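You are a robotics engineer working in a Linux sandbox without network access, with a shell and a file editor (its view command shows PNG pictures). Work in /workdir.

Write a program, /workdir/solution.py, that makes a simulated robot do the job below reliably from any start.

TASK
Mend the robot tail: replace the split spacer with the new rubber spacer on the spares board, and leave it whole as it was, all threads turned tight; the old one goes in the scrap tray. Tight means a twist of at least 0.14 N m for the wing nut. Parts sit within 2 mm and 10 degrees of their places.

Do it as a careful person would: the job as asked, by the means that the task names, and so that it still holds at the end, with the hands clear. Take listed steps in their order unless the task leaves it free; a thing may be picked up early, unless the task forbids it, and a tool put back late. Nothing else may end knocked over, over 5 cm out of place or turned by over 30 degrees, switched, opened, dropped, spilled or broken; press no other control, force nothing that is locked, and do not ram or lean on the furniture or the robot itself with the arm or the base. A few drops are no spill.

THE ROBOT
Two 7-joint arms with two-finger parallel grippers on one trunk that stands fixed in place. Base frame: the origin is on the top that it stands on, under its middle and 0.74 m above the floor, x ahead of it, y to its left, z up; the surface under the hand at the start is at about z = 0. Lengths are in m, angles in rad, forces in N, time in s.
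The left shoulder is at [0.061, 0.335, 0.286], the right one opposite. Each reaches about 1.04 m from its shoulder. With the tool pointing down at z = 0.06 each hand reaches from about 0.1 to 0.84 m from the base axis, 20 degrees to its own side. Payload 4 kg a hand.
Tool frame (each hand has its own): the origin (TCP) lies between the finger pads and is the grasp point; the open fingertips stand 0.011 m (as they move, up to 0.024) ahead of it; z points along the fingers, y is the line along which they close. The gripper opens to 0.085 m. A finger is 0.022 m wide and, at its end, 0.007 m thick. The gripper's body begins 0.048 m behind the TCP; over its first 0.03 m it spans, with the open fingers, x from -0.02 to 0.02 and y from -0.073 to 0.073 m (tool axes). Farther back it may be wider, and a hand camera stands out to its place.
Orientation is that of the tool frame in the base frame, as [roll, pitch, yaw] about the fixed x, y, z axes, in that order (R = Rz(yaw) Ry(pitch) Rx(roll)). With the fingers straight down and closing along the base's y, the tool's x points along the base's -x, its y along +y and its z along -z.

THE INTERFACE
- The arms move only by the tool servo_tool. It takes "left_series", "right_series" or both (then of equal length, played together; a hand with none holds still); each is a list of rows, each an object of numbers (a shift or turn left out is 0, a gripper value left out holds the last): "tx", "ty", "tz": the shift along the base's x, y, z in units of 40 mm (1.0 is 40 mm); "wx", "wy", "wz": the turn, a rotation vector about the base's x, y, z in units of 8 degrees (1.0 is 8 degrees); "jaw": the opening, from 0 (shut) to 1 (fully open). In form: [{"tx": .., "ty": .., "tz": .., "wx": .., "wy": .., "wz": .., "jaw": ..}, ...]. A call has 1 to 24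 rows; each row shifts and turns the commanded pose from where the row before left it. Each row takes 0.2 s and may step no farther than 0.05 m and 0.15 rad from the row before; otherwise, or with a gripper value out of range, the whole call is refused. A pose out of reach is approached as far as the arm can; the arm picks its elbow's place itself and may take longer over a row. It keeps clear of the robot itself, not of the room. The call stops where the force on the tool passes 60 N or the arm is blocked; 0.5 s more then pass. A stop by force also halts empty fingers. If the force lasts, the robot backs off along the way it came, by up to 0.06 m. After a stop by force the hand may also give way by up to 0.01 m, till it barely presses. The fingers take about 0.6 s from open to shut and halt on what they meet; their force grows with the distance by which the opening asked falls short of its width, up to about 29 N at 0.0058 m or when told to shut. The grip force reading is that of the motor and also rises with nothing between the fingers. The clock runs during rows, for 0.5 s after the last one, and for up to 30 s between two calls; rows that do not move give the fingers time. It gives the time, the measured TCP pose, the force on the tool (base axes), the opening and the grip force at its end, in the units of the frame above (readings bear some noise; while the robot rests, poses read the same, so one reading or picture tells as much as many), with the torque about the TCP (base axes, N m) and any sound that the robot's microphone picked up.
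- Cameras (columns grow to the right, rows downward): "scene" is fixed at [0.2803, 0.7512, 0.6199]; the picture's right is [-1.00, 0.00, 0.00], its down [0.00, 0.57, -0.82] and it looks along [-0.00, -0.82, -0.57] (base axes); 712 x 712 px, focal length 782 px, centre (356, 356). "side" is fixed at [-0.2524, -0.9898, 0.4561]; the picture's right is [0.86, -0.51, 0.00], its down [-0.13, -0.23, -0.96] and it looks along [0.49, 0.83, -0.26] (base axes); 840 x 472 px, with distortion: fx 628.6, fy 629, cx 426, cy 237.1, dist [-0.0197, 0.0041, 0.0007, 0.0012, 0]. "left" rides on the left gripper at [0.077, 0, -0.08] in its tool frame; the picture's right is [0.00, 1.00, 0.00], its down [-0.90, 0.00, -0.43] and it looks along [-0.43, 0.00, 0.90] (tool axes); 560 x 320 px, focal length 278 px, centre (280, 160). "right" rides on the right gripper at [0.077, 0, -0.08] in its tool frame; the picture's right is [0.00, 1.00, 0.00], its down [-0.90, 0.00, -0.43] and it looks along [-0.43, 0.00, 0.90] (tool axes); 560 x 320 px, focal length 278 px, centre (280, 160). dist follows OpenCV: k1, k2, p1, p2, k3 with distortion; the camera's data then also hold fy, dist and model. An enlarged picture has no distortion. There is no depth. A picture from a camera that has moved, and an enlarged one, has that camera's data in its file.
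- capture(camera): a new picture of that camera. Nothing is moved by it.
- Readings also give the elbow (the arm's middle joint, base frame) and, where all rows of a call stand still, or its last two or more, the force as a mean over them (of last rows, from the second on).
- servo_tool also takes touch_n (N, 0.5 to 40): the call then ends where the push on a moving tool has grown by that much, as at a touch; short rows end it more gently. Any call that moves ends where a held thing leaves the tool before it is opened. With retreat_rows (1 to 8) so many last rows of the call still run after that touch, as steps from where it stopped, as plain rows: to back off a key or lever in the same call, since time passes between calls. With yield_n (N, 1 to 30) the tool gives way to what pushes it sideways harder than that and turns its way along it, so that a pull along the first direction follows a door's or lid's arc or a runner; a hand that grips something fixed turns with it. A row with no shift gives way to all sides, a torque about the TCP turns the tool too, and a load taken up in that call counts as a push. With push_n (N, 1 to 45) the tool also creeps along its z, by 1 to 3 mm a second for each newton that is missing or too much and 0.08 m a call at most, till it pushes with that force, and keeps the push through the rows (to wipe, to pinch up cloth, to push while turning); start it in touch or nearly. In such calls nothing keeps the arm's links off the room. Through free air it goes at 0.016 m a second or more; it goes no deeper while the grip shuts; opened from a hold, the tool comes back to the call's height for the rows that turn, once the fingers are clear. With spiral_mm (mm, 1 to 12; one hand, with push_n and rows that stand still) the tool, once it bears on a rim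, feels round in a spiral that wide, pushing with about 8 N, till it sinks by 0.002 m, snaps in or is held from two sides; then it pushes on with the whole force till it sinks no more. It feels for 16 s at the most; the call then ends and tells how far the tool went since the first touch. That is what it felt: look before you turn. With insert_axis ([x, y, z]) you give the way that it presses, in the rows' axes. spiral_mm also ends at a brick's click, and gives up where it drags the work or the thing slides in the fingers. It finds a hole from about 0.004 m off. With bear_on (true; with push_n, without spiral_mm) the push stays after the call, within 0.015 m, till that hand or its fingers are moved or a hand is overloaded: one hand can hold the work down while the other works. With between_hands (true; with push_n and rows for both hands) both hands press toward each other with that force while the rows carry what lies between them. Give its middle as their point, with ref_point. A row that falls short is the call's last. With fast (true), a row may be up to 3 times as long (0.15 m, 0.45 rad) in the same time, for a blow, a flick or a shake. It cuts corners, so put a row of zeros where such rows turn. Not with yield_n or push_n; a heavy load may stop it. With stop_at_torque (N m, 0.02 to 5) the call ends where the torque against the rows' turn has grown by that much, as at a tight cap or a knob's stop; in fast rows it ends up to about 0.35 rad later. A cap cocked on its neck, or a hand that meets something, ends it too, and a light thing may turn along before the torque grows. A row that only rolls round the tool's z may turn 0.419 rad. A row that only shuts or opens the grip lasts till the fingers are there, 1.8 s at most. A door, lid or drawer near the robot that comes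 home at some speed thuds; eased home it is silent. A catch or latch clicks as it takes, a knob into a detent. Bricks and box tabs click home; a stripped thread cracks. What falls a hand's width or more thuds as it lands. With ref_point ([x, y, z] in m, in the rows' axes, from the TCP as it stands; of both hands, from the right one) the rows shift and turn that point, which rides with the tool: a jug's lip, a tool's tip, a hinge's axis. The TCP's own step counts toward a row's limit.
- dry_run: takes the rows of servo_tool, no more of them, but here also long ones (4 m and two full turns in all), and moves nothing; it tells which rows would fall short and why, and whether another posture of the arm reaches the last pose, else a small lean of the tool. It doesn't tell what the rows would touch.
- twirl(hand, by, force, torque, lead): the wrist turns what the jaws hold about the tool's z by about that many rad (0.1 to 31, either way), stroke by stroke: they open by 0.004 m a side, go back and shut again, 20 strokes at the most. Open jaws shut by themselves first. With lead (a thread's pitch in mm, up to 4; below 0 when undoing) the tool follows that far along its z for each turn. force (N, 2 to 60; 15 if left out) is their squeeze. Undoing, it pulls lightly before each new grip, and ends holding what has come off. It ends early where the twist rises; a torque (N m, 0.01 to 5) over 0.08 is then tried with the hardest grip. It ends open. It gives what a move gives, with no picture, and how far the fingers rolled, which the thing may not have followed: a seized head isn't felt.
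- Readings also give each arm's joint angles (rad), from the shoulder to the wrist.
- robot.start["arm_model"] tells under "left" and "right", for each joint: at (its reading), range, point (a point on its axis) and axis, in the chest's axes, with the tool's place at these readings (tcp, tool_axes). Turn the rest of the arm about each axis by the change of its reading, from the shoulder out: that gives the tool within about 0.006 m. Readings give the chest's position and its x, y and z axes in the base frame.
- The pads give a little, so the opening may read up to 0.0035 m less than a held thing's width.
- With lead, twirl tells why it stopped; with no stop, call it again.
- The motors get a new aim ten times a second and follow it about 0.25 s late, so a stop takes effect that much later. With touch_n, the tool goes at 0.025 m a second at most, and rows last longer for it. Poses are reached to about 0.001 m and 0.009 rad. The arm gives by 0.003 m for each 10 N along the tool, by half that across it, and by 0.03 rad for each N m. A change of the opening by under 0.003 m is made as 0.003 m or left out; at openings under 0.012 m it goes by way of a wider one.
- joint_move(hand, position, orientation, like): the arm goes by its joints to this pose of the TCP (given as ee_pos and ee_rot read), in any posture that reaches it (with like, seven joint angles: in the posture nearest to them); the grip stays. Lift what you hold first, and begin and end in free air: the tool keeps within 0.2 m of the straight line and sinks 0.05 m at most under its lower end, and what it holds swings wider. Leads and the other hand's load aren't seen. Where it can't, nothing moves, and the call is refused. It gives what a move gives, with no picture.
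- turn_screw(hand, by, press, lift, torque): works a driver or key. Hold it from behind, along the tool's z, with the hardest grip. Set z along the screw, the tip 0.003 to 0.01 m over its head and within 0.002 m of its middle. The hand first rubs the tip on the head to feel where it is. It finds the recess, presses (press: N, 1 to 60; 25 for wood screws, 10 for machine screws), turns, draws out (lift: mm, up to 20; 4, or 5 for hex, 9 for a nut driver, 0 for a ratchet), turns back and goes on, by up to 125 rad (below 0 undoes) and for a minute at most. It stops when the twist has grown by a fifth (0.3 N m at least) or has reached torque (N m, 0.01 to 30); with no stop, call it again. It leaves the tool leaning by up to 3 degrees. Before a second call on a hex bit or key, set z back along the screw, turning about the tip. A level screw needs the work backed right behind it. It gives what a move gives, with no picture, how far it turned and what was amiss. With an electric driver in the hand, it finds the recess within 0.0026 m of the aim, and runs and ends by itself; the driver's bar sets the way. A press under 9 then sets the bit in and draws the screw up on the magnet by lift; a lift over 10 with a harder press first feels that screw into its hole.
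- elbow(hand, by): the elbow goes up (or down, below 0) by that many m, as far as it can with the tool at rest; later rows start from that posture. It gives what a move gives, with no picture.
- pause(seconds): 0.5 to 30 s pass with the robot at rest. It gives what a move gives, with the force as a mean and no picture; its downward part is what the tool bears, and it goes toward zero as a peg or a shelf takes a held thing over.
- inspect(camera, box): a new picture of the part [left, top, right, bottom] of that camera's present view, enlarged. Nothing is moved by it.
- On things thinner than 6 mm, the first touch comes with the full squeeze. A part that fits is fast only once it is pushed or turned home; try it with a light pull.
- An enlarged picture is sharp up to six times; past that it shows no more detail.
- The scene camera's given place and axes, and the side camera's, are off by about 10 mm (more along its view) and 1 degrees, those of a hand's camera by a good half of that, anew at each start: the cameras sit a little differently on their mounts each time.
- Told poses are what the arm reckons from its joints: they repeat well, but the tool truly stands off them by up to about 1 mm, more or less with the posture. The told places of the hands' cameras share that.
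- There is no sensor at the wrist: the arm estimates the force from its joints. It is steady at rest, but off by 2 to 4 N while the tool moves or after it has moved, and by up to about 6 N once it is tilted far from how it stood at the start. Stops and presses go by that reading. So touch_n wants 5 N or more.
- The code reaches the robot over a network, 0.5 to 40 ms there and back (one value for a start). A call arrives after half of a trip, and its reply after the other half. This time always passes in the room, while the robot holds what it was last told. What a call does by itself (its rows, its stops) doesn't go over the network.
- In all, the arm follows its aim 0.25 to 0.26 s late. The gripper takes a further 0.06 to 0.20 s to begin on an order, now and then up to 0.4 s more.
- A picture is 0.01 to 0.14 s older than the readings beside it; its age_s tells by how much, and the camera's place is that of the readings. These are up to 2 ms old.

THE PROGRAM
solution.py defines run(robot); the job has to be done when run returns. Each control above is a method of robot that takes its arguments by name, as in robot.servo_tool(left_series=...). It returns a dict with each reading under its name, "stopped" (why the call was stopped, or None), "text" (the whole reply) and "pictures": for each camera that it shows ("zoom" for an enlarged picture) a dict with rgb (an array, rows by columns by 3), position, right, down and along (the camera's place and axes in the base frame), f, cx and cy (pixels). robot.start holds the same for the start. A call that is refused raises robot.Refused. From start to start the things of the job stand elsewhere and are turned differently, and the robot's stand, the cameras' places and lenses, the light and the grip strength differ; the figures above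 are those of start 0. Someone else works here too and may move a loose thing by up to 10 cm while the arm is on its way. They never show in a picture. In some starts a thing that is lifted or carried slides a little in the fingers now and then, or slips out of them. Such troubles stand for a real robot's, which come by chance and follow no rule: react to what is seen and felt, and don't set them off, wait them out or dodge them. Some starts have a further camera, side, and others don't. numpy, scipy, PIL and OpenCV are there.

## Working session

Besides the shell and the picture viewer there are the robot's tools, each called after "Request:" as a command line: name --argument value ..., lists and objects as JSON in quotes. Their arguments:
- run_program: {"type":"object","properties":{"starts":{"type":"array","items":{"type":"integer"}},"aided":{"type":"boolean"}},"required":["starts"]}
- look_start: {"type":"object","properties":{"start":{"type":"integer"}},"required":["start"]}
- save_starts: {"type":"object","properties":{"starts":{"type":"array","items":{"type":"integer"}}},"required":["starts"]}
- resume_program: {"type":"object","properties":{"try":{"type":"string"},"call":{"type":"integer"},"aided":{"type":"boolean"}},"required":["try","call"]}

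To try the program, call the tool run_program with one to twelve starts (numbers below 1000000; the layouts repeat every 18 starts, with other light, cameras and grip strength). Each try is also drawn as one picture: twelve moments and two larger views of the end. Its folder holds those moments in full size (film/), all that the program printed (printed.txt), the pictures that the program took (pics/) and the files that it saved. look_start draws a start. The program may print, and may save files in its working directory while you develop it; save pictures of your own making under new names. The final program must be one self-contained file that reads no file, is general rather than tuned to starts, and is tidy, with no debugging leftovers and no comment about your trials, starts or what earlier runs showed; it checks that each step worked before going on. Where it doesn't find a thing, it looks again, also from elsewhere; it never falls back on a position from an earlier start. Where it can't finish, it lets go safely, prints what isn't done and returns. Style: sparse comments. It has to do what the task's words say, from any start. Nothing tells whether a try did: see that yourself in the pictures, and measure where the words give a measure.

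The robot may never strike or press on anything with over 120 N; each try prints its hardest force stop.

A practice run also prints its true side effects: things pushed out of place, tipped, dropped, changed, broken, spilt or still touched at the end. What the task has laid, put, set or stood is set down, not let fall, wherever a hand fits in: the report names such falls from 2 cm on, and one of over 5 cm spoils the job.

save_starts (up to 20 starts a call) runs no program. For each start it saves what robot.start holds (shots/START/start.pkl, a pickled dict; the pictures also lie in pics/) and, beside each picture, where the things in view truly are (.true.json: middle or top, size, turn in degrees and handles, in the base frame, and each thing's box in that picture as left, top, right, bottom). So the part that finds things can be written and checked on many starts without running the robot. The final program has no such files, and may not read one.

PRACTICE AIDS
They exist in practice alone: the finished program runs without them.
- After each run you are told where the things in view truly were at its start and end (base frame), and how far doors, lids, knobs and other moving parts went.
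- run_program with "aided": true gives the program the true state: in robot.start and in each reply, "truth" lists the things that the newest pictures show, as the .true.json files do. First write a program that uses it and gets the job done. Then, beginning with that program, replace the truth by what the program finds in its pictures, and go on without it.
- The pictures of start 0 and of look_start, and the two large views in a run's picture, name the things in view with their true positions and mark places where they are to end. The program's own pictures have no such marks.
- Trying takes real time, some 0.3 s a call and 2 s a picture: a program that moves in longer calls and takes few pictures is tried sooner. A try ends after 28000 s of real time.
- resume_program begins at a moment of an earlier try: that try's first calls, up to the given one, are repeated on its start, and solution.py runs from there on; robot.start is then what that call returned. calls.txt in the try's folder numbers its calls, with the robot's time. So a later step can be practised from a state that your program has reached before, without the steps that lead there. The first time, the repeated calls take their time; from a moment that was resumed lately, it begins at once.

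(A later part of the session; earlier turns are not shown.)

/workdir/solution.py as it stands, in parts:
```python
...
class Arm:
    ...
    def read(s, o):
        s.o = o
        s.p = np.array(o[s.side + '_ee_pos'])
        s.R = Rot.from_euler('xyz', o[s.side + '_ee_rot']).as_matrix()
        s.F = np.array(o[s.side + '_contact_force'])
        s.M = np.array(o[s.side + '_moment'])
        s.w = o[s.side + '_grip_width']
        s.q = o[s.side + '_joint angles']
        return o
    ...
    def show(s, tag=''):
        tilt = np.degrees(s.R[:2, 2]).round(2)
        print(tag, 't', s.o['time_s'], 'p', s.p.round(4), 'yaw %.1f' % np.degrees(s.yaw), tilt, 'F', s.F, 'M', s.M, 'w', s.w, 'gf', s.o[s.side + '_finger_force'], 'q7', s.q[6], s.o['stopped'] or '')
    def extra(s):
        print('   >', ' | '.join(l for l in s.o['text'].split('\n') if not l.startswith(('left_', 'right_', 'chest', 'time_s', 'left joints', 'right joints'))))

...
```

Request:
run_program --starts '[9,0,14,11,12]' --aided true

```text
start 9: the program ran to its end; ended at 55 s after 32 calls; force stops 0; side effects: none; picture: runs/008_start9/film.png
truly, at the start (base frame, m): tail stand middle [0.402, -0.01, 0.088], turned -106.0 degrees; tail segment middle [0.4, -0.017, 0.036], turned -106.0 degrees; rubber spacer middle [0.402, -0.01, 0.049], turned -106.0 degrees; tail segment middle [0.4, -0.017, 0.062], turned -106.0 degrees; rubber spacer middle [0.402, -0.01, 0.075], turned -106.0 degrees; tail segment middle [0.4, -0.017, 0.088], turned -106.0 degrees; rubber spacer middle [0.357, 0.238, 0.013], turned -18.0 degrees; tail segment middle [0.4, -0.017, 0.113], turned -106.0 degrees; rubber spacer middle [0.402, -0.01, 0.126], turned -106.0 degrees; tail segment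 middle [0.401, -0.017, 0.139], turned -106.0 degrees; wing nut middle [0.402, -0.01, 0.157], turned -106.0 degrees; tail tip middle [0.402, -0.01, 0.184], turned -106.0 degrees; split spacer middle [0.402, -0.01, 0.101], turned -106.0 degrees; scrap tray top [0.343, -0.249, 0.004], turned -94.0 degrees; tail leaflet middle [0.584, 0.033, 0.133], turned -89.0 degrees; scrap tray middle [0.343, -0.249, 0.015], turned -94.0 degrees
truly, at the end (base frame, m): tail stand middle [0.403, -0.01, 0.088], turned -106.0 degrees; tail segment middle [0.401, -0.017, 0.036], turned -106.0 degrees; rubber spacer middle [0.403, -0.01, 0.049], turned -106.0 degrees; tail segment middle [0.401, -0.016, 0.062], turned -106.0 degrees; rubber spacer middle [0.403, -0.01, 0.075], turned -106.0 degrees; tail segment middle [0.401, -0.016, 0.088], turned -106.0 degrees; rubber spacer middle [0.357, 0.238, 0.013], turned -18.0 degrees; tail segment middle [0.401, -0.016, 0.113], turned -106.0 degrees; rubber spacer middle [0.403, -0.01, 0.126], turned -106.0 degrees; tail segment middle [0.401, -0.017, 0.139], turned -106.0 degrees; wing nut middle [0.403, -0.01, 0.16], turned -87.0 degrees; tail tip middle [0.302, 0.09, 0.017], turned -106.0 degrees; split spacer middle [0.402, -0.01, 0.101], turned -106.0 degrees; scrap tray top [0.343, -0.249, 0.004], turned -94.0 degrees; tail leaflet middle [0.584, 0.033, 0.133], turned -89.0 degrees; spares board middle [0.392, 0.247, 0.004], turned -91.0 degrees
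nut t 17.8 p [ 0.4022 -0.0105  0.1732] yaw -15.8 [ 0.14 -0.13] F [ 0.8 -3.2  1.4] M [ 0.28  0.16 -0.03] w 0.0341 gf 29.6 q7 2.375 
loose t 20.7 p [ 0.4021 -0.0105  0.1734] yaw 74.1 [ 0.09 -0.02] F [-0.1 -0.6  0.9] M [ 0.09 -0.01  0.01] w 0.0341 gf 29.9 q7 1.023 
ready t 28.2 p [0.4076 0.007  0.1843] yaw -15.9 [ 0.17 -0.02] F [ 0.4 -1.2  2.8] M [0.17 0.11 0.04] w 0.0 gf 24.3 q7 2.443 
    tail stand [0.402, -0.01, 0.088] -106.0 0 [0.0, 0.177]
    wing nut [0.402, -0.01, 0.157] -16.0 0 [0.149, 0.164]
orbit 2.0 29 t 33.6 p [0.4076 0.0078 0.1864] yaw -15.9 [ 0.35 -0.25] F [ 2.3 -0.7 -0.3] M [ 0.14  0.33 -0.01] w 0.0 gf 24.4 q7 2.44 
    tail stand [0.401, -0.012, 0.088] -104.0 0 [0.0, 0.177]
    wing nut [0.401, -0.012, 0.159] -66.0 0 [0.151, 0.166]
orbit 4.0 29 t 38.9 p [0.4078 0.0071 0.1883] yaw -15.9 [ 0.25 -0.17] F [ 0.3 -1.4  0.9] M [ 0.33  0.19 -0.04] w 0.0 gf 24.0 q7 2.44 
    tail stand [0.403, -0.01, 0.088] -106.0 0 [0.0, 0.177]
    wing nut [0.403, -0.01, 0.159] 176.0 0 [0.152, 0.167]
orbit 6.0 25 t 44.2 p [0.4082 0.0072 0.1913] yaw -15.9 [ 0.36 -0.2 ] F [ 0.6 -2.3  2.2] M [0.05 0.08 0.  ] w 0.0 gf 23.9 q7 2.44 
    tail stand [0.403, -0.01, 0.088] -106.0 0 [0.0, 0.177]
    wing nut [0.403, -0.01, 0.16] -112.0 0 [0.152, 0.167]
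orbit 8.0 19 t 49.5 p [0.4069 0.0076 0.1926] yaw -15.9 [ 0.25 -0.17] F [-0.1 -1.4  1.1] M [ 0.25  0.07 -0.03] w 0.0 gf 24.2 q7 2.436 
    tail stand [0.403, -0.01, 0.088] -106.0 0 [0.0, 0.177]
    wing nut [0.403, -0.01, 0.16] -87.0 0 [0.152, 0.167]
orbit 10.0 10 t 54.9 p [0.4071 0.0078 0.1942] yaw -15.9 [ 0.28 -0.05] F [ 0.1 -0.1  0.5] M [ 0.13 -0.04  0.  ] w 0.0 gf 24.2 q7 2.436 
    tail stand [0.403, -0.01, 0.088] -106.0 0 [0.0, 0.177]
    wing nut [0.403, -0.01, 0.16] -87.0 0 [0.152, 0.167]

start 0: the program ran to its end; ended at 59 s after 32 calls; force stops 0; side effects: none; picture: runs/008_start0/film.png
truly, at the start (base frame, m): tail stand middle [0.342, -0.006, 0.088], turned -72.0 degrees; tail segment middle [0.345, -0.012, 0.036], turned -72.0 degrees; rubber spacer middle [0.342, -0.006, 0.049], turned -72.0 degrees; tail segment middle [0.345, -0.012, 0.062], turned -72.0 degrees; rubber spacer middle [0.342, -0.006, 0.075], turned -72.0 degrees; tail segment middle [0.345, -0.012, 0.088], turned -72.0 degrees; rubber spacer middle [0.309, 0.318, 0.011], turned 131.0 degrees; tail segment middle [0.345, -0.012, 0.113], turned -72.0 degrees; rubber spacer middle [0.342, -0.006, 0.126], turned -72.0 degrees; tail segment middle [0.345, -0.012, 0.139], turned -72.0 degrees; wing nut middle [0.342, -0.006, 0.157], turned -72.0 degrees; tail tip middle [0.342, -0.006, 0.184], turned -72.0 degrees; split spacer middle [0.342, -0.006, 0.101], turned -72.0 degrees; scrap tray top [0.34, -0.218, 0.004], turned -103.0 degrees; scrap tray middle [0.34, -0.218, 0.015], turned -103.0 degrees; tail leaflet middle [0.545, 0.079, 0.133], turned -86.0 degrees
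truly, at the end (base frame, m): tail stand middle [0.339, -0.003, 0.088], turned -93.0 degrees; tail segment middle [0.338, -0.01, 0.036], turned -93.0 degrees; rubber spacer middle [0.338, -0.003, 0.049], turned -93.0 degrees; tail segment middle [0.338, -0.01, 0.062], turned -93.0 degrees; rubber spacer middle [0.338, -0.003, 0.075], turned -93.0 degrees; tail segment middle [0.338, -0.009, 0.088], turned -93.0 degrees; rubber spacer middle [0.309, 0.318, 0.011], turned 131.0 degrees; tail segment middle [0.338, -0.01, 0.113], turned -93.0 degrees; rubber spacer middle [0.339, -0.003, 0.126], turned -89.0 degrees; tail segment middle [0.339, -0.01, 0.139], turned -92.0 degrees; wing nut middle [0.339, -0.003, 0.157], turned -143.0 degrees; tail tip middle [0.242, 0.094, 0.017], turned -72.0 degrees; split spacer middle [0.338, -0.003, 0.101], turned -93.0 degrees; scrap tray top [0.34, -0.218, 0.004], turned -103.0 degrees; tail leaflet middle [0.545, 0.079, 0.133], turned -86.0 degrees; scrap tray middle [0.34, -0.218, 0.015], turned -103.0 degrees
nut t 21.9 p [ 0.3424 -0.006   0.1731] yaw 18.2 [-0.06  0.2 ] F [0.  1.1 0.7] M [-0.18 -0.03 -0.05] w 0.034 gf 28.3 q7 1.702 
loose t 24.8 p [ 0.3425 -0.006   0.1734] yaw 108.4 [-0.09 -0.03] F [2.1 0.  0.1] M [-0.05  0.26 -0.09] w 0.034 gf 28.8 q7 0.332 
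ready t 32.6 p [0.3357 0.0124 0.1846] yaw 18.2 [-0.03  0.09] F [ 1.3 -0.1 -0.6] M [0.04 0.15 0.  ] w 0.0 gf 22.5 q7 1.751 
    tail stand [0.342, -0.006, 0.088] -72.0 0 [0.0, 0.177]
    wing nut [0.342, -0.006, 0.157] 18.0 0 [0.149, 0.164]
orbit 3.0 33 t 37.9 p [0.3339 0.004  0.198 ] yaw 17.6 [ 0.39 -1.23] F [-5.2 -7.6 16.5] M [-0.26  0.21 -0.15] w 0.0 gf 22.3 q7 1.772 
    tail stand [0.342, 0.001, 0.097] -81.0 9 [-0.001, 0.195]
    wing nut [0.345, 0.011, 0.165] -114.0 9 [0.155, 0.175]
orbit 6.0 40 t 43.2 p [0.334  0.0064 0.1981] yaw 18.0 [ 0.4  -0.69] F [-4.4 -4.6 13.8] M [-0.23  0.03  0.05] w 0.0 gf 19.3 q7 1.759 
    tail stand [0.337, 0.007, 0.097] -87.0 10 [-0.001, 0.194]
    wing nut [0.338, 0.019, 0.165] -113.0 10 [0.154, 0.175]
orbit 9.0 36 t 48.5 p [0.3363 0.0125 0.1937] yaw 18.2 [ 0.16 -0.11] F [ 0.   0.8 -1. ] M [-0.01 -0.08 -0.12] w 0.0 gf 22.9 q7 1.756 
    tail stand [0.337, -0.004, 0.088] -92.0 0 [0.0, 0.177]
    wing nut [0.337, -0.004, 0.157] -142.0 0 [0.15, 0.165]
orbit 12.0 15 t 53.8 p [0.3364 0.0127 0.1972] yaw 18.2 [ 0.16 -0.11] F [1.  1.3 1.1] M [-0.06  0.19  0.03] w 0.0 gf 22.3 q7 1.756 
    tail stand [0.337, -0.004, 0.088] -92.0 0 [0.0, 0.177]
    wing nut [0.337, -0.004, 0.157] -142.0 0 [0.15, 0.165]
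orbit 15.0 21 t 59.1 p [0.3358 0.0121 0.1998] yaw 18.2 [0.12 0.  ] F [1.3 0.3 0. ] M [ 0.05  0.18 -0.03] w 0.0 gf 22.6 q7 1.752 
    tail stand [0.339, -0.003, 0.088] -93.0 0 [0.0, 0.177]
    wing nut [0.339, -0.003, 0.157] -143.0 0 [0.15, 0.165]

start 14: the program ran to its end; ended at 59 s after 32 calls; force stops 0; side effects: none; picture: runs/008_start14/film.png
truly, at the start (base frame, m): tail stand middle [0.354, 0.008, 0.088], turned -152.0 degrees; tail segment middle [0.349, 0.005, 0.036], turned -152.0 degrees; rubber spacer middle [0.354, 0.008, 0.049], turned -152.0 degrees; tail segment middle [0.349, 0.005, 0.062], turned -152.0 degrees; rubber spacer middle [0.354, 0.008, 0.075], turned -152.0 degrees; tail segment middle [0.349, 0.005, 0.088], turned -152.0 degrees; rubber spacer middle [0.315, 0.329, 0.011], turned 52.0 degrees; tail segment middle [0.349, 0.005, 0.113], turned -152.0 degrees; rubber spacer middle [0.354, 0.008, 0.126], turned -152.0 degrees; tail segment middle [0.349, 0.004, 0.139], turned -152.0 degrees; wing nut middle [0.354, 0.008, 0.157], turned -152.0 degrees; tail tip middle [0.354, 0.008, 0.184], turned -152.0 degrees; split spacer middle [0.354, 0.008, 0.101], turned -152.0 degrees; scrap tray top [0.323, -0.197, 0.004], turned -69.0 degrees; tail leaflet middle [0.565, -0.02, 0.133], turned -93.0 degrees; scrap tray middle [0.323, -0.197, 0.015], turned -69.0 degrees
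truly, at the end (base frame, m): tail stand middle [0.354, 0.008, 0.088], turned -152.0 degrees; tail segment middle [0.349, 0.005, 0.036], turned -152.0 degrees; rubber spacer middle [0.355, 0.008, 0.049], turned -152.0 degrees; tail segment middle [0.349, 0.005, 0.062], turned -152.0 degrees; rubber spacer middle [0.355, 0.008, 0.075], turned -152.0 degrees; tail segment middle [0.349, 0.005, 0.088], turned -152.0 degrees; rubber spacer middle [0.315, 0.329, 0.011], turned 52.0 degrees; tail segment middle [0.349, 0.005, 0.113], turned -152.0 degrees; rubber spacer middle [0.355, 0.008, 0.126], turned -152.0 degrees; tail segment middle [0.349, 0.005, 0.139], turned -152.0 degrees; wing nut middle [0.354, 0.008, 0.163], turned -110.0 degrees; tail tip middle [0.255, 0.107, 0.017], turned -152.0 degrees; split spacer middle [0.355, 0.008, 0.101], turned -152.0 degrees; scrap tray top [0.323, -0.197, 0.004], turned -69.0 degrees; tail leaflet middle [0.565, -0.02, 0.133], turned -93.0 degrees; scrap tray middle [0.323, -0.197, 0.015], turned -69.0 degrees
nut t 22.1 p [0.3547 0.0089 0.1728] yaw -61.8 [-0.03 -0.14] F [4.3 0.6 0.1] M [-0.06  0.21 -0.33] w 0.034 gf 36.0 q7 2.861 
loose t 25.0 p [0.3542 0.0078 0.1729] yaw 28.3 [ 0.2  -0.13] F [ 2.8 -1.6  0.2] M [ 0.23  0.17 -0.1 ] w 0.034 gf 35.8 q7 1.531 
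ready t 32.3 p [0.373  0.0181 0.1783] yaw -61.8 [-0.23 -0.25] F [0.8 1.  0.5] M [-0.13  0.2  -0.13] w 0.0 gf 26.4 q7 2.878 
    tail stand [0.354, 0.008, 0.088] -152.0 0 [0.0, 0.177]
    wing nut [0.354, 0.008, 0.157] -62.0 0 [0.149, 0.164]
orbit 2.0 27 t 37.6 p [0.374  0.0178 0.1807] yaw -61.8 [-0.09 -0.5 ] F [ 3.4 -1.   0.9] M [-0.16  0.2  -0.19] w 0.0 gf 26.5 q7 2.875 
    tail stand [0.354, 0.008, 0.088] -152.0 0 [0.0, 0.177]
    wing nut [0.354, 0.008, 0.159] -107.0 0 [0.151, 0.166]
orbit 4.0 36 t 43.0 p [0.3743 0.0185 0.1824] yaw -61.8 [-0.15 -0.4 ] F [ 2.1 -0.9  0.8] M [-0.04  0.02 -0.06] w 0.0 gf 26.6 q7 2.871 
    tail stand [0.354, 0.008, 0.088] -152.0 0 [0.0, 0.177]
    wing nut [0.354, 0.008, 0.161] -107.0 0 [0.153, 0.168]
orbit 6.0 36 t 48.3 p [0.3725 0.0191 0.1845] yaw -61.8 [-0.23 -0.25] F [-0.3  2.   1. ] M [ 0.04 -0.06 -0.2 ] w 0.0 gf 26.0 q7 2.88 
    tail stand [0.354, 0.008, 0.088] -152.0 0 [0.0, 0.177]
    wing nut [0.354, 0.008, 0.163] -99.0 0 [0.155, 0.17]
orbit 8.0 32 t 53.7 p [0.3727 0.0192 0.1862] yaw -61.8 [-0.17 -0.35] F [1.9 1.3 0.5] M [ 0.06  0.18 -0.06] w 0.0 gf 25.9 q7 2.876 
    tail stand [0.354, 0.008, 0.088] -152.0 0 [0.0, 0.177]
    wing nut [0.354, 0.008, 0.163] -102.0 0 [0.155, 0.17]
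orbit 10.0 33 t 59.0 p [0.3725 0.0185 0.1888] yaw -61.8 [-0.17 -0.35] F [1.9 0.1 0.2] M [ 0.04  0.4  -0.26] w 0.0 gf 26.3 q7 2.883 
    tail stand [0.354, 0.008, 0.088] -152.0 0 [0.0, 0.177]
    wing nut [0.354, 0.008, 0.163] -110.0 0 [0.155, 0.17]

start 11: the program ran to its end; ended at 57 s after 32 calls; force stops 0; side effects: none; picture: runs/008_start11/film.png
truly, at the start (base frame, m): tail stand middle [0.292, 0.117, 0.088], turned -93.0 degrees; tail segment middle [0.291, 0.111, 0.036], turned -93.0 degrees; rubber spacer middle [0.292, 0.117, 0.049], turned -93.0 degrees; tail segment middle [0.291, 0.111, 0.062], turned -93.0 degrees; rubber spacer middle [0.292, 0.117, 0.075], turned -93.0 degrees; tail segment middle [0.291, 0.111, 0.088], turned -93.0 degrees; rubber spacer middle [0.349, 0.316, 0.011], turned 60.0 degrees; tail segment middle [0.291, 0.111, 0.113], turned -93.0 degrees; rubber spacer middle [0.292, 0.117, 0.126], turned -93.0 degrees; tail segment middle [0.291, 0.111, 0.139], turned -93.0 degrees; wing nut middle [0.292, 0.117, 0.157], turned -93.0 degrees; tail tip middle [0.292, 0.117, 0.184], turned -93.0 degrees; split spacer middle [0.292, 0.117, 0.101], turned -93.0 degrees; scrap tray top [0.319, -0.117, 0.004], turned -125.0 degrees; tail leaflet middle [0.515, 0.029, 0.133], turned -86.0 degrees; scrap tray middle [0.319, -0.117, 0.015], turned -125.0 degrees
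truly, at the end (base frame, m): tail stand middle [0.292, 0.117, 0.088], turned -93.0 degrees; tail segment middle [0.291, 0.111, 0.036], turned -93.0 degrees; rubber spacer middle [0.292, 0.117, 0.049], turned -93.0 degrees; tail segment middle [0.291, 0.111, 0.062], turned -93.0 degrees; rubber spacer middle [0.292, 0.117, 0.075], turned -93.0 degrees; tail segment middle [0.291, 0.111, 0.088], turned -93.0 degrees; rubber spacer middle [0.349, 0.316, 0.011], turned 60.0 degrees; tail segment middle [0.291, 0.111, 0.113], turned -93.0 degrees; rubber spacer middle [0.292, 0.117, 0.126], turned -93.0 degrees; tail segment middle [0.291, 0.111, 0.139], turned -93.0 degrees; wing nut middle [0.292, 0.117, 0.157], turned -93.0 degrees; tail tip middle [0.193, 0.216, 0.017], turned -101.0 degrees; split spacer middle [0.292, 0.117, 0.101], turned -93.0 degrees; scrap tray top [0.319, -0.117, 0.004], turned -125.0 degrees; tail leaflet middle [0.515, 0.029, 0.133], turned -86.0 degrees; spares board middle [0.291, 0.273, 0.004], turned -104.0 degrees
nut t 21.8 p [0.2933 0.1158 0.3129] yaw -2.8 [-0.16  0.33] F [-1.1 -0.9  2. ] M [ 0.07 -0.12  0.  ] w 0.0 gf 25.7 q7 -2.878 
loose t 23.4 p [0.2936 0.1167 0.3121] yaw 30.7 [-0.05  0.08] F [ 1.5 -1.1  0.2] M [-0.01  0.24  0.2 ] w 0.0 gf 25.8 q7 -3.06 
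ready t 30.6 p [0.2944 0.1351 0.2869] yaw -59.6 [-0.24 -0.01] F [-1.  -0.2  0.8] M [-0.07 -0.15  0.1 ] w 0.0 gf 23.4 q7 -1.901 
    tail stand [0.292, 0.117, 0.088] -93.0 0 [0.0, 0.177]
    wing nut [0.292, 0.117, 0.157] -93.0 0 [0.149, 0.164]
orbit 1.5 9 t 36.0 p [0.2925 0.1009 0.2875] yaw -59.6 [-0.24 -0.01] F [-0.3 -0.1  2. ] M [-0.11  0.01  0.05] w 0.0 gf 23.8 q7 -1.962 
    tail stand [0.292, 0.117, 0.088] -93.0 0 [0.0, 0.177]
    wing nut [0.292, 0.117, 0.157] -93.0 0 [0.149, 0.164]
orbit 3.0 7 t 41.3 p [0.294  0.1347 0.2893] yaw -59.7 [-0.08 -0.05] F [ 2.  -1.7  0.9] M [0.23 0.18 0.07] w 0.0 gf 23.8 q7 -1.888 
    tail stand [0.292, 0.117, 0.088] -93.0 0 [0.0, 0.177]
    wing nut [0.292, 0.117, 0.157] -93.0 0 [0.149, 0.164]
orbit 4.5 8 t 46.6 p [0.293  0.1005 0.2908] yaw -59.7 [-0.24 -0.01] F [ 0.8 -0.7 -1.1] M [0.05 0.17 0.03] w 0.0 gf 23.5 q7 -1.951 
    tail stand [0.292, 0.117, 0.088] -93.0 0 [0.0, 0.177]
    wing nut [0.292, 0.117, 0.157] -93.0 0 [0.149, 0.164]
orbit 6.0 10 t 51.9 p [0.2942 0.1348 0.2926] yaw -59.6 [-0.08 -0.05] F [ 1.2 -0.5 -1.8] M [0.01 0.25 0.04] w 0.0 gf 24.1 q7 -1.874 
    tail stand [0.292, 0.117, 0.088] -93.0 0 [0.0, 0.177]
    wing nut [0.292, 0.117, 0.157] -93.0 0 [0.149, 0.164]
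orbit 7.5 9 t 57.2 p [0.2927 0.1006 0.2944] yaw -59.7 [-0.29  0.09] F [-0.9  0.6  0. ] M [-0.33 -0.03 -0.04] w 0.0 gf 23.7 q7 -1.939 
    tail stand [0.292, 0.117, 0.088] -93.0 0 [0.0, 0.177]
    wing nut [0.292, 0.117, 0.157] -93.0 0 [0.149, 0.164]

start 12: the program ran to its end; ended at 38 s after 34 calls; force stops 0; side effects: tail bone4 is still touched; tail nut is still touched; picture: runs/008_start12/film.png
truly, at the start (base frame, m): tail stand middle [0.276, 0.035, 0.088], turned -127.0 degrees; tail segment middle [0.272, 0.03, 0.036], turned -127.0 degrees; rubber spacer middle [0.276, 0.035, 0.049], turned -127.0 degrees; tail segment middle [0.272, 0.03, 0.062], turned -127.0 degrees; rubber spacer middle [0.276, 0.035, 0.075], turned -127.0 degrees; tail segment middle [0.272, 0.03, 0.088], turned -127.0 degrees; rubber spacer middle [0.3, 0.294, 0.013], turned -78.0 degrees; tail segment middle [0.272, 0.03, 0.113], turned -127.0 degrees; rubber spacer middle [0.276, 0.035, 0.126], turned -127.0 degrees; tail segment middle [0.272, 0.03, 0.139], turned -127.0 degrees; wing nut middle [0.276, 0.035, 0.157], turned -127.0 degrees; tail tip middle [0.276, 0.035, 0.184], turned -127.0 degrees; split spacer middle [0.276, 0.035, 0.101], turned -127.0 degrees; scrap tray top [0.346, -0.18, 0.004], turned -56.0 degrees; tail leaflet middle [0.481, 0.132, 0.133], turned -90.0 degrees; scrap tray middle [0.346, -0.18, 0.015], turned -56.0 degrees
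truly, at the end (base frame, m): tail stand middle [0.276, 0.035, 0.088], turned -127.0 degrees; tail segment middle [0.273, 0.03, 0.036], turned -127.0 degrees; rubber spacer middle [0.276, 0.035, 0.049], turned -127.0 degrees; tail segment middle [0.273, 0.03, 0.062], turned -127.0 degrees; rubber spacer middle [0.276, 0.035, 0.075], turned -127.0 degrees; tail segment middle [0.273, 0.03, 0.088], turned -127.0 degrees; rubber spacer middle [0.3, 0.294, 0.013], turned -78.0 degrees; tail segment middle [0.273, 0.03, 0.114], turned -126.0 degrees; rubber spacer middle [0.277, 0.035, 0.127], turned -126.0 degrees; tail segment middle [0.273, 0.029, 0.14], turned -126.0 degrees; wing nut middle [0.276, 0.035, 0.157], turned -127.0 degrees; tail tip middle [0.276, 0.035, 0.184], turned -127.0 degrees; split spacer middle [0.277, 0.035, 0.101], turned -127.0 degrees; scrap tray top [0.346, -0.18, 0.004], turned -56.0 degrees; tail leaflet middle [0.481, 0.132, 0.133], turned -90.0 degrees; scrap tray middle [0.346, -0.18, 0.015], turned -56.0 degrees
table t 10.1 p [0.2505 0.15   0.0249] yaw -0.0 [ 0.11 -0.09] F [-0.9 -1.2  0.6] M [-0.05 -0.14 -0.01] w 0.0851 gf 0.0 q7 1.539 stopped in row 4 (left hand): the force on the tool changed by as much as was asked; the commanded pose now lies on the row's line, as far along as the tool got
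table t 14.1 p [0.2502 0.1498 0.021 ] yaw -0.0 [0.11 0.02] F [-2.1 -0.8  0.3] M [-0.01 -0.2   0.07] w 0.0506 gf 0.0 q7 1.518 stopped in row 5 (left hand): the force on the tool changed by as much as was asked; the commanded pose now lies on the row's line, as far along as the tool got
table t 17.9 p [0.2503 0.1501 0.0228] yaw -0.1 [0.11 0.02] F [-0.5 -1.1  1.6] M [ 0.01 -0.16  0.08] w 0.0384 gf 0.1 q7 1.515 stopped in row 4 (left hand): the force on the tool changed by as much as was asked; the commanded pose now lies on the row's line, as far along as the tool got
table t 21.7 p [0.2499 0.1503 0.0235] yaw -0.1 [0.17 0.02] F [-1.3 -2.4  1.8] M [ 0.34 -0.33  0.19] w 0.0333 gf 0.0 q7 1.51 stopped in row 4 (left hand): the force on the tool changed by as much as was asked; the commanded pose now lies on the row's line, as far along as the tool got
table t 25.6 p [0.2503 0.1501 0.0245] yaw -0.1 [ 0.17 -0.03] F [ 0.4 -0.8  0.9] M [0.14 0.09 0.08] w 0.0173 gf 0.1 q7 1.506 stopped in row 4 (left hand): the force on the tool changed by as much as was asked; the commanded pose now lies on the row's line, as far along as the tool got
table t 29.5 p [0.2505 0.1505 0.0242] yaw -0.1 [ 0.29 -0.03] F [-1.9 -1.8  0.5] M [ 0.4  -0.39  0.19] w 0.0 gf 23.8 q7 1.499 stopped in row 4 (left hand): the force on the tool changed by as much as was asked; the commanded pose now lies on the row's line, as far along as the tool got
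palm t 38.0 p [0.2738 0.0317 0.1679] yaw -37.3 [-0.54 -0.71] F [-1.9 -0.3  3.7] M [ 0.03 -0.04 -0.22] w 0.0429 gf 2.3 q7 2.32 stopped in row 2 (left hand): the force on the tool changed by as much as was asked; the commanded pose now lies on the row's line, as far along as the tool got
```

```bash
cd /workdir; python3 - <<'E'
import pickle
for s in range(18):
    d=pickle.load(open(f'shots/{s}/start.pkl','rb'))
    print(s,[ (d[k+'_ee_pos'],d[k+'_joint angles']) for k in ('left','right')], d['left_ee_rot'][2], d['chest position'], d['arm_model']['left']['point'][0])
E
cat runs/008_start11/calls.txt | head -20
```

```text
0 [([0.3528, 0.1306, 0.3676], [0.208, 0.12, -0.443, 1.548, 0.052, 1.485, 2.489]), ([0.4115, -0.2048, 0.3355], [-0.497, 0.318, -1.124, 1.576, 0.288, 1.428, 2.492])] -3.142 [0.0001, 0.0001, 0.286] [0.06, 0.33, -0.1283]
1 [([0.369, 0.0739, 0.4113], [0.567, 0.216, -0.162, 1.283, 0.035, 1.644, 2.417]), ([0.4057, -0.2172, 0.3807], [-0.588, 0.293, -1.213, 1.471, 0.278, 1.564, 2.532])] -3.14 [-0.0, -0.0, 0.2859] [0.06, 0.33, -0.1283]
2 [([0.357, 0.1194, 0.3739], [0.267, 0.141, -0.41, 1.503, 0.058, 1.508, 2.464]), ([0.4198, -0.1878, 0.3664], [-0.358, 0.307, -1.007, 1.45, 0.258, 1.524, 2.505])] -3.14 [0.0, -0.0002, 0.2858] [0.06, 0.33, -0.1283]
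3 [([0.342, 0.1571, 0.3908], [0.271, 0.049, -0.291, 1.543, 0.014, 1.552, 2.58]), ([0.3495, -0.138, 0.3956], [0.202, 0.098, -0.426, 1.48, 0.04, 1.571, 2.515])] -3.141 [0.0002, -0.0, 0.2859] [0.06, 0.33, -0.1283]
4 [([0.4587, -0.0381, 0.3738], [0.801, 0.581, 0.134, 0.843, -0.075, 1.721, 2.44]), ([0.3839, -0.4337, 0.3977], [-0.019, 0.054, 0.319, 1.515, -0.017, 1.574, -2.805])] -3.14 [-0.0001, 0.0002, 0.2858] [0.06, 0.33, -0.1283]
5 [([0.4312, 0.16, 0.3497], [-0.216, 0.356, -0.93, 1.435, 0.284, 1.492, 2.436]), ([0.4233, -0.1797, 0.3772], [-0.208, 0.274, -0.812, 1.4, 0.197, 1.552, 2.553])] -3.14 [-0.0, -0.0001, 0.2856] [0.06, 0.33, -0.1283]
6 [([0.5436, 0.0119, 0.3369], [0.524, 0.691, -0.15, 0.773, 0.096, 1.681, 2.513]), ([0.3916, -0.4478, 0.347], [0.84, 0.335, 1.599, 1.656, -0.335, 1.497, -2.354])] 3.142 [-0.0, 0.0, 0.2859] [0.06, 0.33, -0.1283]
7 [([0.377, 0.2631, 0.3737], [2.232, -0.688, 1.141, 1.646, 0.63, 1.778, 2.094]), ([0.4384, -0.1373, 0.3511], [0.009, 0.339, -0.667, 1.382, 0.206, 1.494, 2.477])] 3.141 [-0.0, -0.0001, 0.2858] [0.06, 0.33, -0.1283]
8 [([0.4599, -0.0027, 0.4], [0.621, 0.534, -0.159, 0.848, 0.082, 1.765, 2.4]), ([0.4154, -0.47, 0.305], [0.436, 0.269, 1.054, 1.679, -0.241, 1.333, -2.482])] -3.14 [0.0, 0.0001, 0.2857] [0.06, 0.33, -0.1283]
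9 [([0.3605, 0.1066, 0.3572], [0.316, 0.169, -0.387, 1.524, 0.065, 1.461, 2.436]), ([0.4043, -0.2194, 0.3826], [-0.674, 0.419, -1.475, 1.47, 0.419, 1.623, 2.374])] 3.14 [0.0, -0.0, 0.2858] [0.06, 0.33, -0.1283]
10 [([0.4223, 0.1816, 0.3534], [-0.379, 0.356, -1.091, 1.471, 0.316, 1.503, 2.433]), ([0.4097, -0.2082, 0.3419], [-0.578, 0.368, -1.272, 1.564, 0.353, 1.471, 2.431])] 3.141 [-0.0, -0.0, 0.2857] [0.06, 0.33, -0.1283]
11 [([0.4438, 0.4438, 0.332], [0.194, 0.234, 0.625, 1.548, -0.136, 1.403, -2.702]), ([0.3745, -0.0339, 0.3591], [0.717, 0.286, -0.049, 1.353, 0.012, 1.503, 2.377])] 3.141 [-0.0001, 0.0, 0.2858] [0.06, 0.33, -0.1283]
12 [([0.4792, 0.2555, 0.3249], [-0.384, 0.387, -0.827, 1.449, 0.288, 1.429, 2.697]), ([0.4332, -0.1533, 0.3361], [-0.084, 0.325, -0.733, 1.461, 0.216, 1.438, 2.491])] 3.141 [0.0, 0.0, 0.2859] [0.06, 0.33, -0.1283]
13 [([0.3657, 0.088, 0.3852], [0.555, 0.187, -0.14, 1.401, 0.026, 1.555, 2.447]), ([0.3772, -0.2634, 0.3871], [2.077, -0.473, 1.279, 1.607, 0.456, 1.667, 2.36])] -3.14 [0.0, -0.0001, 0.2859] [0.06, 0.33, -0.1283]
14 [([0.4193, 0.1901, 0.3183], [-0.169, 0.255, -0.691, 1.59, 0.166, 1.356, 2.597]), ([0.4247, -0.1749, 0.3056], [-0.197, 0.316, -0.803, 1.59, 0.23, 1.333, 2.508])] -3.138 [0.0, -0.0001, 0.2859] [0.06, 0.33, -0.1283]
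15 [([0.5378, 0.0766, 0.3183], [0.279, 0.607, -0.428, 1.028, 0.239, 1.55, 2.499]), ([0.3131, -0.2084, 0.3982], [1.454, -0.166, 0.845, 1.665, 0.124, 1.588, 2.529])] 3.141 [-0.0001, 0.0001, 0.2858] [0.06, 0.33, -0.1283]
16 [([0.4579, 0.0426, 0.3691], [0.363, 0.475, -0.475, 1.091, 0.211, 1.621, 2.36]), ([0.377, -0.2634, 0.3514], [2.108, -0.538, 1.281, 1.712, 0.513, 1.593, 2.283])] 3.142 [0.0, 0.0, 0.2858] [0.06, 0.33, -0.1283]
17 [([0.4308, 0.3314, 0.3332], [-0.949, 0.627, -1.635, 1.585, 0.625, 1.597, 2.457]), ([0.4378, -0.1414, 0.3079], [-0.012, 0.351, -0.667, 1.508, 0.218, 1.358, 2.47])] -3.138 [0.0001, -0.0, 0.2858] [0.06, 0.33, -0.1283]
1 2.5 s servo_tool
2 6.2 s servo_tool
3 7.3 s servo_tool
4 8.2 s servo_tool
5 9.3 s servo_tool
6 10.6 s servo_tool
7 12.3 s servo_tool
8 13.4 s servo_tool
9 15.1 s servo_tool
10 16.2 s servo_tool
11 18.5 s servo_tool
12 19.8 s servo_tool
13 20.7 s servo_tool
14 21.8 s servo_tool
15 23.4 s servo_tool
16 24.5 s servo_tool
17 25.2 s servo_tool
18 28.1 s servo_tool
19 29.2 s servo_tool
20 29.9 s servo_tool
```

View /workdir/runs/008_start11/film.png

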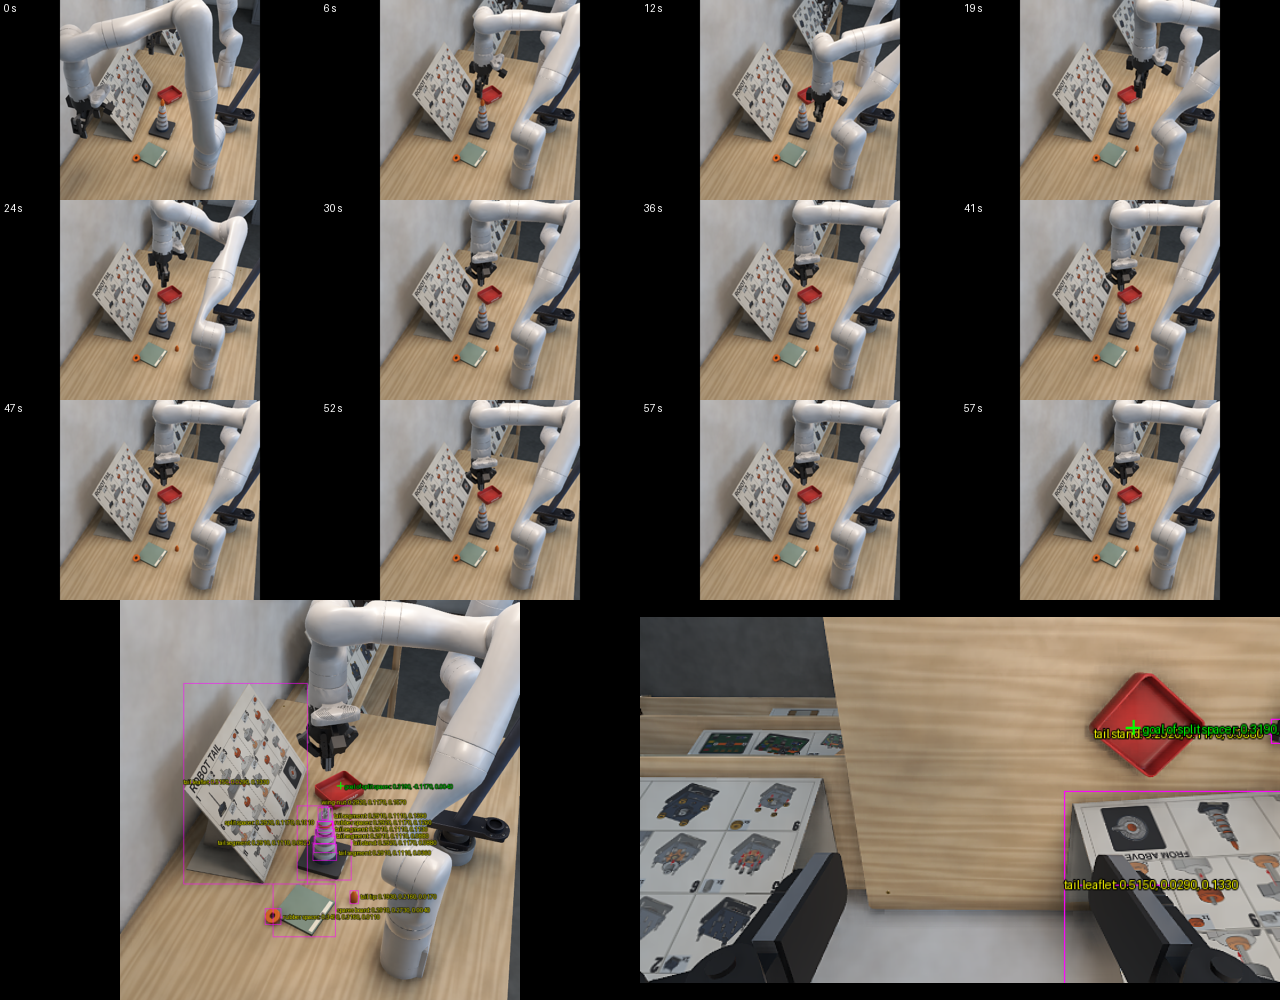

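```bash
cd /workdir; cat > dev/aid1.py <<'E'
import numpy as np, cv2, time
from scipy.spatial.transform import Rotation as Rot
PI = np.pi
def down(yaw=0.0, pitch=0.0):
    return Rot.from_euler('z', yaw).as_matrix() @ Rot.from_euler('y', pitch).as_matrix() @ np.diag([-1.0, 1.0, -1.0])

class Arm:
    def __init__(s, robot, side):
        s.r, s.side = robot, side
        s.h = 0.0; s.pitch = 0.0
        s.read(robot.start); s.sync()
    def sync(s):
        s.cp, s.cR = s.p.copy(), s.R.copy()
    def read(s, o):
        s.o = o
        s.p = np.array(o[s.side + '_ee_pos'])
        s.R = Rot.from_euler('xyz', o[s.side + '_ee_rot']).as_matrix()
        s.F = np.array(o[s.side + '_contact_force'])
        s.M = np.array(o[s.side + '_moment'])
        s.w = o[s.side + '_grip_width']
        s.q = o[s.side + '_joint angles']
        return o
    @property
    def yaw(s):
        a = np.arctan2(-s.R[0, 1], s.R[1, 1])
        return s.h + (a - s.h + PI) % (2 * PI) - PI
    def play(s, pts, Rs, **k):
        for i in range(0, len(pts), 24):
            rows = []
            for q, R in zip(pts[i:i + 24], Rs[i:i + 24]):
                d = np.round(q - s.cp, 4); s.cp = s.cp + d
                w = np.round(Rot.from_matrix(R @ s.cR.T).as_rotvec(), 3)
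                s.cR = Rot.from_rotvec(w).as_matrix() @ s.cR
                rows.append(dict(zip(('tx', 'ty', 'tz', 'wx', 'wy', 'wz'), np.r_[d / 0.04, w / np.radians(8)].tolist())))
            o = s.read(s.r.servo_tool(**{s.side + '_series': rows}, **k))
            if o['stopped']:
                s.sync(); break
        return o
    def go(s, p=None, h=None, pitch=None, step=0.04, turn=0.14, free=True, **k):
        p = s.cp if p is None else np.array(p, float)
        h = s.h if h is None else h; pitch = s.pitch if pitch is None else pitch
        n = max(1, int(np.ceil(max(np.linalg.norm(p - s.cp) / step, np.hypot(h - s.h, pitch - s.pitch) / turn))))
        w = np.r_[0.5, np.ones(n - 1), 0.5, 0.15] if n > 1 else np.array([0.7, 0.3])
        f = np.cumsum(w) / w.sum()
        o = s.play([s.cp + (p - s.cp) * x for x in f], [down(s.h + (h - s.h) * x, s.pitch + (pitch - s.pitch) * x) for x in f], **k)
        s.h, s.pitch = h, pitch
        if o['stopped']: s.h = s.yaw
        elif free:
            e = s.p - s.cp
            if np.linalg.norm(e) > 0.002: s.show('OFF %s' % e.round(4)); s.sync()
            else: s.cp = s.cp + 0.4 * e
        return o
    def up(s, z, **k):
        return s.go([s.cp[0], s.cp[1], z], **k)
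    def jaw(s, w):
        return s.read(s.r.servo_tool(**{s.side + '_series': [dict(jaw=w / 0.085)]}))
    def show(s, tag=''):
        print(tag, 't', s.o['time_s'], 'p', s.p.round(4), 'yaw %.1f' % np.degrees(s.yaw), 'F', s.F, 'Mz', s.M[2], 'w', s.w, 'q7', s.q[6], (s.o['stopped'] or '')[30:70], s.extra())
    def extra(s):
        return ' | '.join(l for l in s.o['text'].split('\n') if not l.startswith(('left_', 'right_', 'chest', 'time_s', 'left joints', 'right joints', 'stopped in')))

def tr(o, near, names=None):
    for t in o.get('truth', []):
        if 'centre' in t and np.linalg.norm(np.array(t['centre']) - near) < 0.02 and (names is None or t['name'] in names):
            print('      ', t['name'], t.get('centre'), t.get('yaw'), t.get('tilt'))

def ext(w):
    return np.interp(w, [0, 0.017, 0.033, 0.038, 0.05, 0.085], [0.024, 0.024, 0.023, 0.0225, 0.0208, 0.011])

def run(robot):
    import pickle
    L, R = Arm(robot, 'left'), Arm(robot, 'right')
    log = []
    def zoom(tag, P, size=0.045):
        Pt = L.R.T @ (np.array(P) - L.p) - [0.077, 0, -0.08]
        x, y, z = Pt[1], Pt @ [-0.902, 0, -0.431], Pt @ [-0.431, 0, 0.902]
        u, v, r = 280 + 278.3 * x / z, 160 + 278.3 * y / z, max(27, 278.3 * size / 2 / z)
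        r = min(r, 160); u = np.clip(u, r * 1.75, 560 - r * 1.75); v = np.clip(v, r, 320 - r)
        o = robot.inspect(camera='left', box=[int(u - 1.75 * r), int(v - r), int(u + 1.75 * r), int(v + r)])
        keep(tag, o, 'zoom'); return o
    def keep(tag, o, cam):
        log.append(dict(tag=tag, pic=dict(o['pictures'][cam]), p=L.p, R=L.R, w=L.w, q=L.q, truth=o.get('truth'), keys=list(o)))
    def snap(tag):
        o = robot.capture(camera='left'); keep(tag, o, 'left'); return o
    def find(o, name, f):
        return min([t for t in o['truth'] if t['name'] == name and 'centre' in t], key=f)
    def hy(a, lo=0.3):
        return lo + (a - lo) % PI
    try:
        R.go([R.p[0], R.p[1], 0.43]); L.go([L.p[0], L.p[1], 0.43])
        o = R.read(robot.joint_move(hand='right', position=[0.28, -0.62, 0.45], orientation=[PI, 0, PI - 0.9], like=[0.9, 0.1, 0, 1.4, 0, 1.6, 2.9])); R.show('park')
        print(R.q)
        o = L.read(robot.joint_move(hand='left', position=[0.36, 0.12, 0.45], orientation=Rot.from_matrix(down(0, 0.3)).as_euler('xyz').tolist(), like=[0.6, 0.1, 0, 1.4, 0, 1.7, 2.5])); L.sync(); L.pitch = 0.3; L.show('home')
        print(L.q)
        o1 = snap('survey')
        L.go([0.36, -0.12, 0.45]); o2 = snap('survey')
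        o = dict(truth=o1['truth'] + o2['truth'])
        st = find(o, 'tail stand', lambda t: 0); c = np.array(st['centre'][:2]); phi = np.radians(st['yaw'])
        tray = find(o, 'scrap tray', lambda t: 0); leaf = find(o, 'tail leaflet', lambda t: 0)
        new = find(o, 'rubber spacer', lambda t: t['centre'][2])
        obst = [(c, 0.135), (np.array(tray['centre'][:2]), 0.12), (np.array(new['centre'][:2]), 0.15), (np.array([0.06, 0.33]), 0.24), (np.array([0.06, -0.33]), 0.2), (np.zeros(2), 0.19)]
        cand = [np.array([x, y]) for x in np.arange(0.15, 0.5, 0.01) for y in np.arange(-0.3, 0.46, 0.01) if x < leaf['centre'][0] - 0.17 or abs(y - leaf['centre'][1]) > 0.32]
        spots = []
        for i in range(5):
            ok = [q for q in cand if all(np.linalg.norm(q - a) > r for a, r in obst)]
            q = min(ok, key=lambda q: np.linalg.norm(q - c)); spots.append(q); obst.append((q, 0.075))
        print('spots', np.round(spots, 2).tolist())
        az = np.arctan2(c[1] - 0.33, c[0] - 0.06)
        top = np.r_[c, 0.19]
        for h, d, z in ((0, (0, 0, 0), 0.26), (0, (0, 0.07, 0), 0.25), (0, (0, -0.07, 0), 0.25), (0.0, (0, 0, 0), 0.34), (PI / 2, (0, 0, 0), 0.23), (PI, (0, 0, 0), 0.23), (PI, (0, 0, 0), 0.29)):
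            L.go(np.r_[c, z] + d, h, 0.0); zoom('cal', top); 
            if d[1] == 0: zoom('tail', np.r_[c, 0.13], 0.11)
        hs = hy(phi)
        def take(name, xy, zf, w, h, zt, hover):
            L.go(np.r_[xy, hover], h); L.jaw(w + 0.016)
            o = zoom('see ' + name, np.r_[xy, zt], 0.07); tr(o, np.r_[xy, zt])
            for i in range(3):
                o = L.go(np.r_[xy, zf + ext(w)], step=0.015 if i == 0 else 0.004, touch_n=7) 
                if not o['stopped']: break
                L.show('  touch')
            L.jaw(0); L.show('took ' + name)
            o = zoom('grip ' + name, np.r_[xy, zt], 0.06)
        def lift(name, z, zt):
            z0 = L.p[2]; L.up(z, step=0.012); L.show('lifted')
            o = zoom('held ' + name, np.r_[L.p[:2], zt + z - z0], 0.06); tr(o, np.r_[L.p[:2], zt + z - z0])
        parts = [('tip', 0.167, 0.201, 0.018, 0.168), ('nut', 0.155, 0.170, 0.034, 0.157), ('seg5', 0.131, 0.147, 0.032, 0.134), ('spacer', 0.121, 0.131, 0.033, 0.123), ('seg4', 0.105, 0.121, 0.038, 0.110)]
        hn = az + 1.2
        laid = {}
        def stroke(h1, dz):
            L.go(np.r_[c, L.cp[2] + dz], h1, free=False)
        for (name, z0, z1, w, zf), q in zip(parts, spots):
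            h = hs
            if name == 'nut':
                h = hy(phi + PI / 2, hn)
                take(name, c, 0.151, w, h, 0.158, 0.23)
                turned = hn + PI - h
                stroke(hn + PI, turned / 2 / PI * 0.001)
                while turned < 12.3 * PI:
                    L.jaw(0.05); L.go(np.r_[c, 0.174 + turned / 2 / PI * 0.001], hn, turn=0.25); L.jaw(0)
                    stroke(hn + PI, 0.0005); turned += PI
                    L.show('undo %.2f' % (turned / 2 / PI))
                    if turned > 10 * PI: tr(zoom('undo', np.r_[c, 0.16]), np.r_[c, 0.16], ['wing nut'])
                L.jaw(0.05); h = hn; L.go(np.r_[c, zf + ext(w)], h); L.jaw(0)
                tr(zoom('undo', np.r_[c, 0.16]), np.r_[c, 0.16], ['wing nut'])
            else:
                take(name, c, zf, w, h, (z0 + z1) / 2, 0.24)
            off = L.p[2] - z0; grip = L.p.copy()
            lift(name, 0.19 + off, (z0 + z1) / 2)
            hq = max(h, 0.6)
            L.go(np.r_[q, 0.19 + off], hq); L.up(off + 0.012); L.up(off - 0.004, step=0.003, touch_n=6); L.show('laid')
            laid[name] = (L.p.copy(), hq, grip, h, off)
            L.jaw(w + 0.016); L.up(0.09, step=0.02)
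            tr(zoom('laid ' + name, np.r_[q, 0.008], 0.08), np.r_[q, 0.008]); L.up(0.24)
        take('old', c, 0.098, 0.033, hs, 0.101, 0.24); zdeep = L.p[2]; off = L.p[2] - 0.096
        lift('old', 0.19 + off, 0.101)
        q = np.array(tray['centre'][:2]); L.go(np.r_[q, 0.19 + off], hy(np.radians(tray['yaw']) + PI / 2, -0.3)); snap('tray'); L.up(off + 0.016); L.up(off, step=0.003, touch_n=6); L.show('scrap')
        L.jaw(0.043); L.up(0.24); snap('tray')
        q = np.array(new['centre'][:2]); L.go(np.r_[q, 0.24], 0.6)
        o = snap('new'); new = find(o, 'rubber spacer', lambda t: np.linalg.norm(t['centre'][:2] - q)); q = np.array(new['centre'][:2]); print(new)
        L.go(np.r_[q, 0.09], 0.6); zoom('new', new['centre'], 0.08); L.go(np.r_[q, 0.09], 0.6 + PI / 2); zoom('new', new['centre'], 0.08)
        take('new', q, 0.0105, 0.033, 0.6, 0.013, 0.08); off = L.p[2] - 0.008
        lift('new', 0.19 + off, 0.013)
        def put(name, xy, h, off, z0, zmin=0):
            L.go(np.r_[xy, 0.225 + off], h)
            o = zoom('rod ' + name, np.r_[c, 0.16], 0.06); tr(o, np.r_[c, 0.088], ['tail stand'])
            o = zoom('over ' + name, np.r_[xy, 0.232], 0.06); tr(o, np.r_[xy, 0.232])
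            L.go(np.r_[xy, 0.182 + off]); L.show('above')
            for i in range(3):
                o = L.go(np.r_[xy, max(zmin, z0 + off - 0.003)], step=0.005, touch_n=7); L.show('put ' + name)
                if not o['stopped'] or L.p[2] < z0 + off + 0.002: break
            tr(zoom('put ' + name, np.r_[c, z0 + 0.01], 0.06), np.r_[c, z0 + 0.01])
        put('new', c, hs, off, 0.096, zdeep); L.jaw(0.046); L.up(0.24)
        for name, z0, z1, w, zf in parts[::-1]:
            p, hq, grip, h, off = laid[name]
            L.go(np.r_[p[:2], 0.24], hq)
            take(name, p[:2], off - ext(w), w, hq, 0.008, 0.09)
            lift(name, 0.19 + off, 0.008)
            put(name, grip[:2], h, off, z0)
            if name == 'nut':
                turned = 0
                while turned < 10.5 * PI:
                    L.jaw(0.05); L.go(np.r_[c, 0.179 - turned / 2 / PI * 0.001], hn + PI, turn=0.25); L.jaw(0)
                    L.go(np.r_[c, L.cp[2] - 0.001], hn, free=False, stop_at_torque=0.3); turned += PI
                    L.show('do %.2f' % (turned / 2 / PI)); tr(zoom('do', np.r_[c, 0.16]), np.r_[c, 0.16], ['wing nut'])
                L.read(robot.twirl(hand='left', by=9.0, lead=1.0, force=25, torque=0.25)); L.sync(); L.h = az + PI - L.q[6]; L.h = L.yaw; L.show('twirl')
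                o = zoom('do', np.r_[c, 0.16]); tr(o, np.r_[c, 0.16], ['wing nut']); tr(o, np.r_[c, 0.088], ['tail stand'])
            if name == 'tip':
                for i in range(2):
                    L.go(np.r_[grip[:2], grip[2] - 0.005], step=0.003, touch_n=20, free=False); L.show('press')
                    tr(zoom('press', np.r_[c, 0.18]), np.r_[c, 0.184])
            L.jaw(w + 0.016); L.up(0.24)
            zoom('done ' + name, np.r_[c, z1], 0.07)
    finally:
        pickle.dump(log, open('log.pkl', 'wb'))
E
cp dev/aid1.py solution.py
```

```text
(no output)
```

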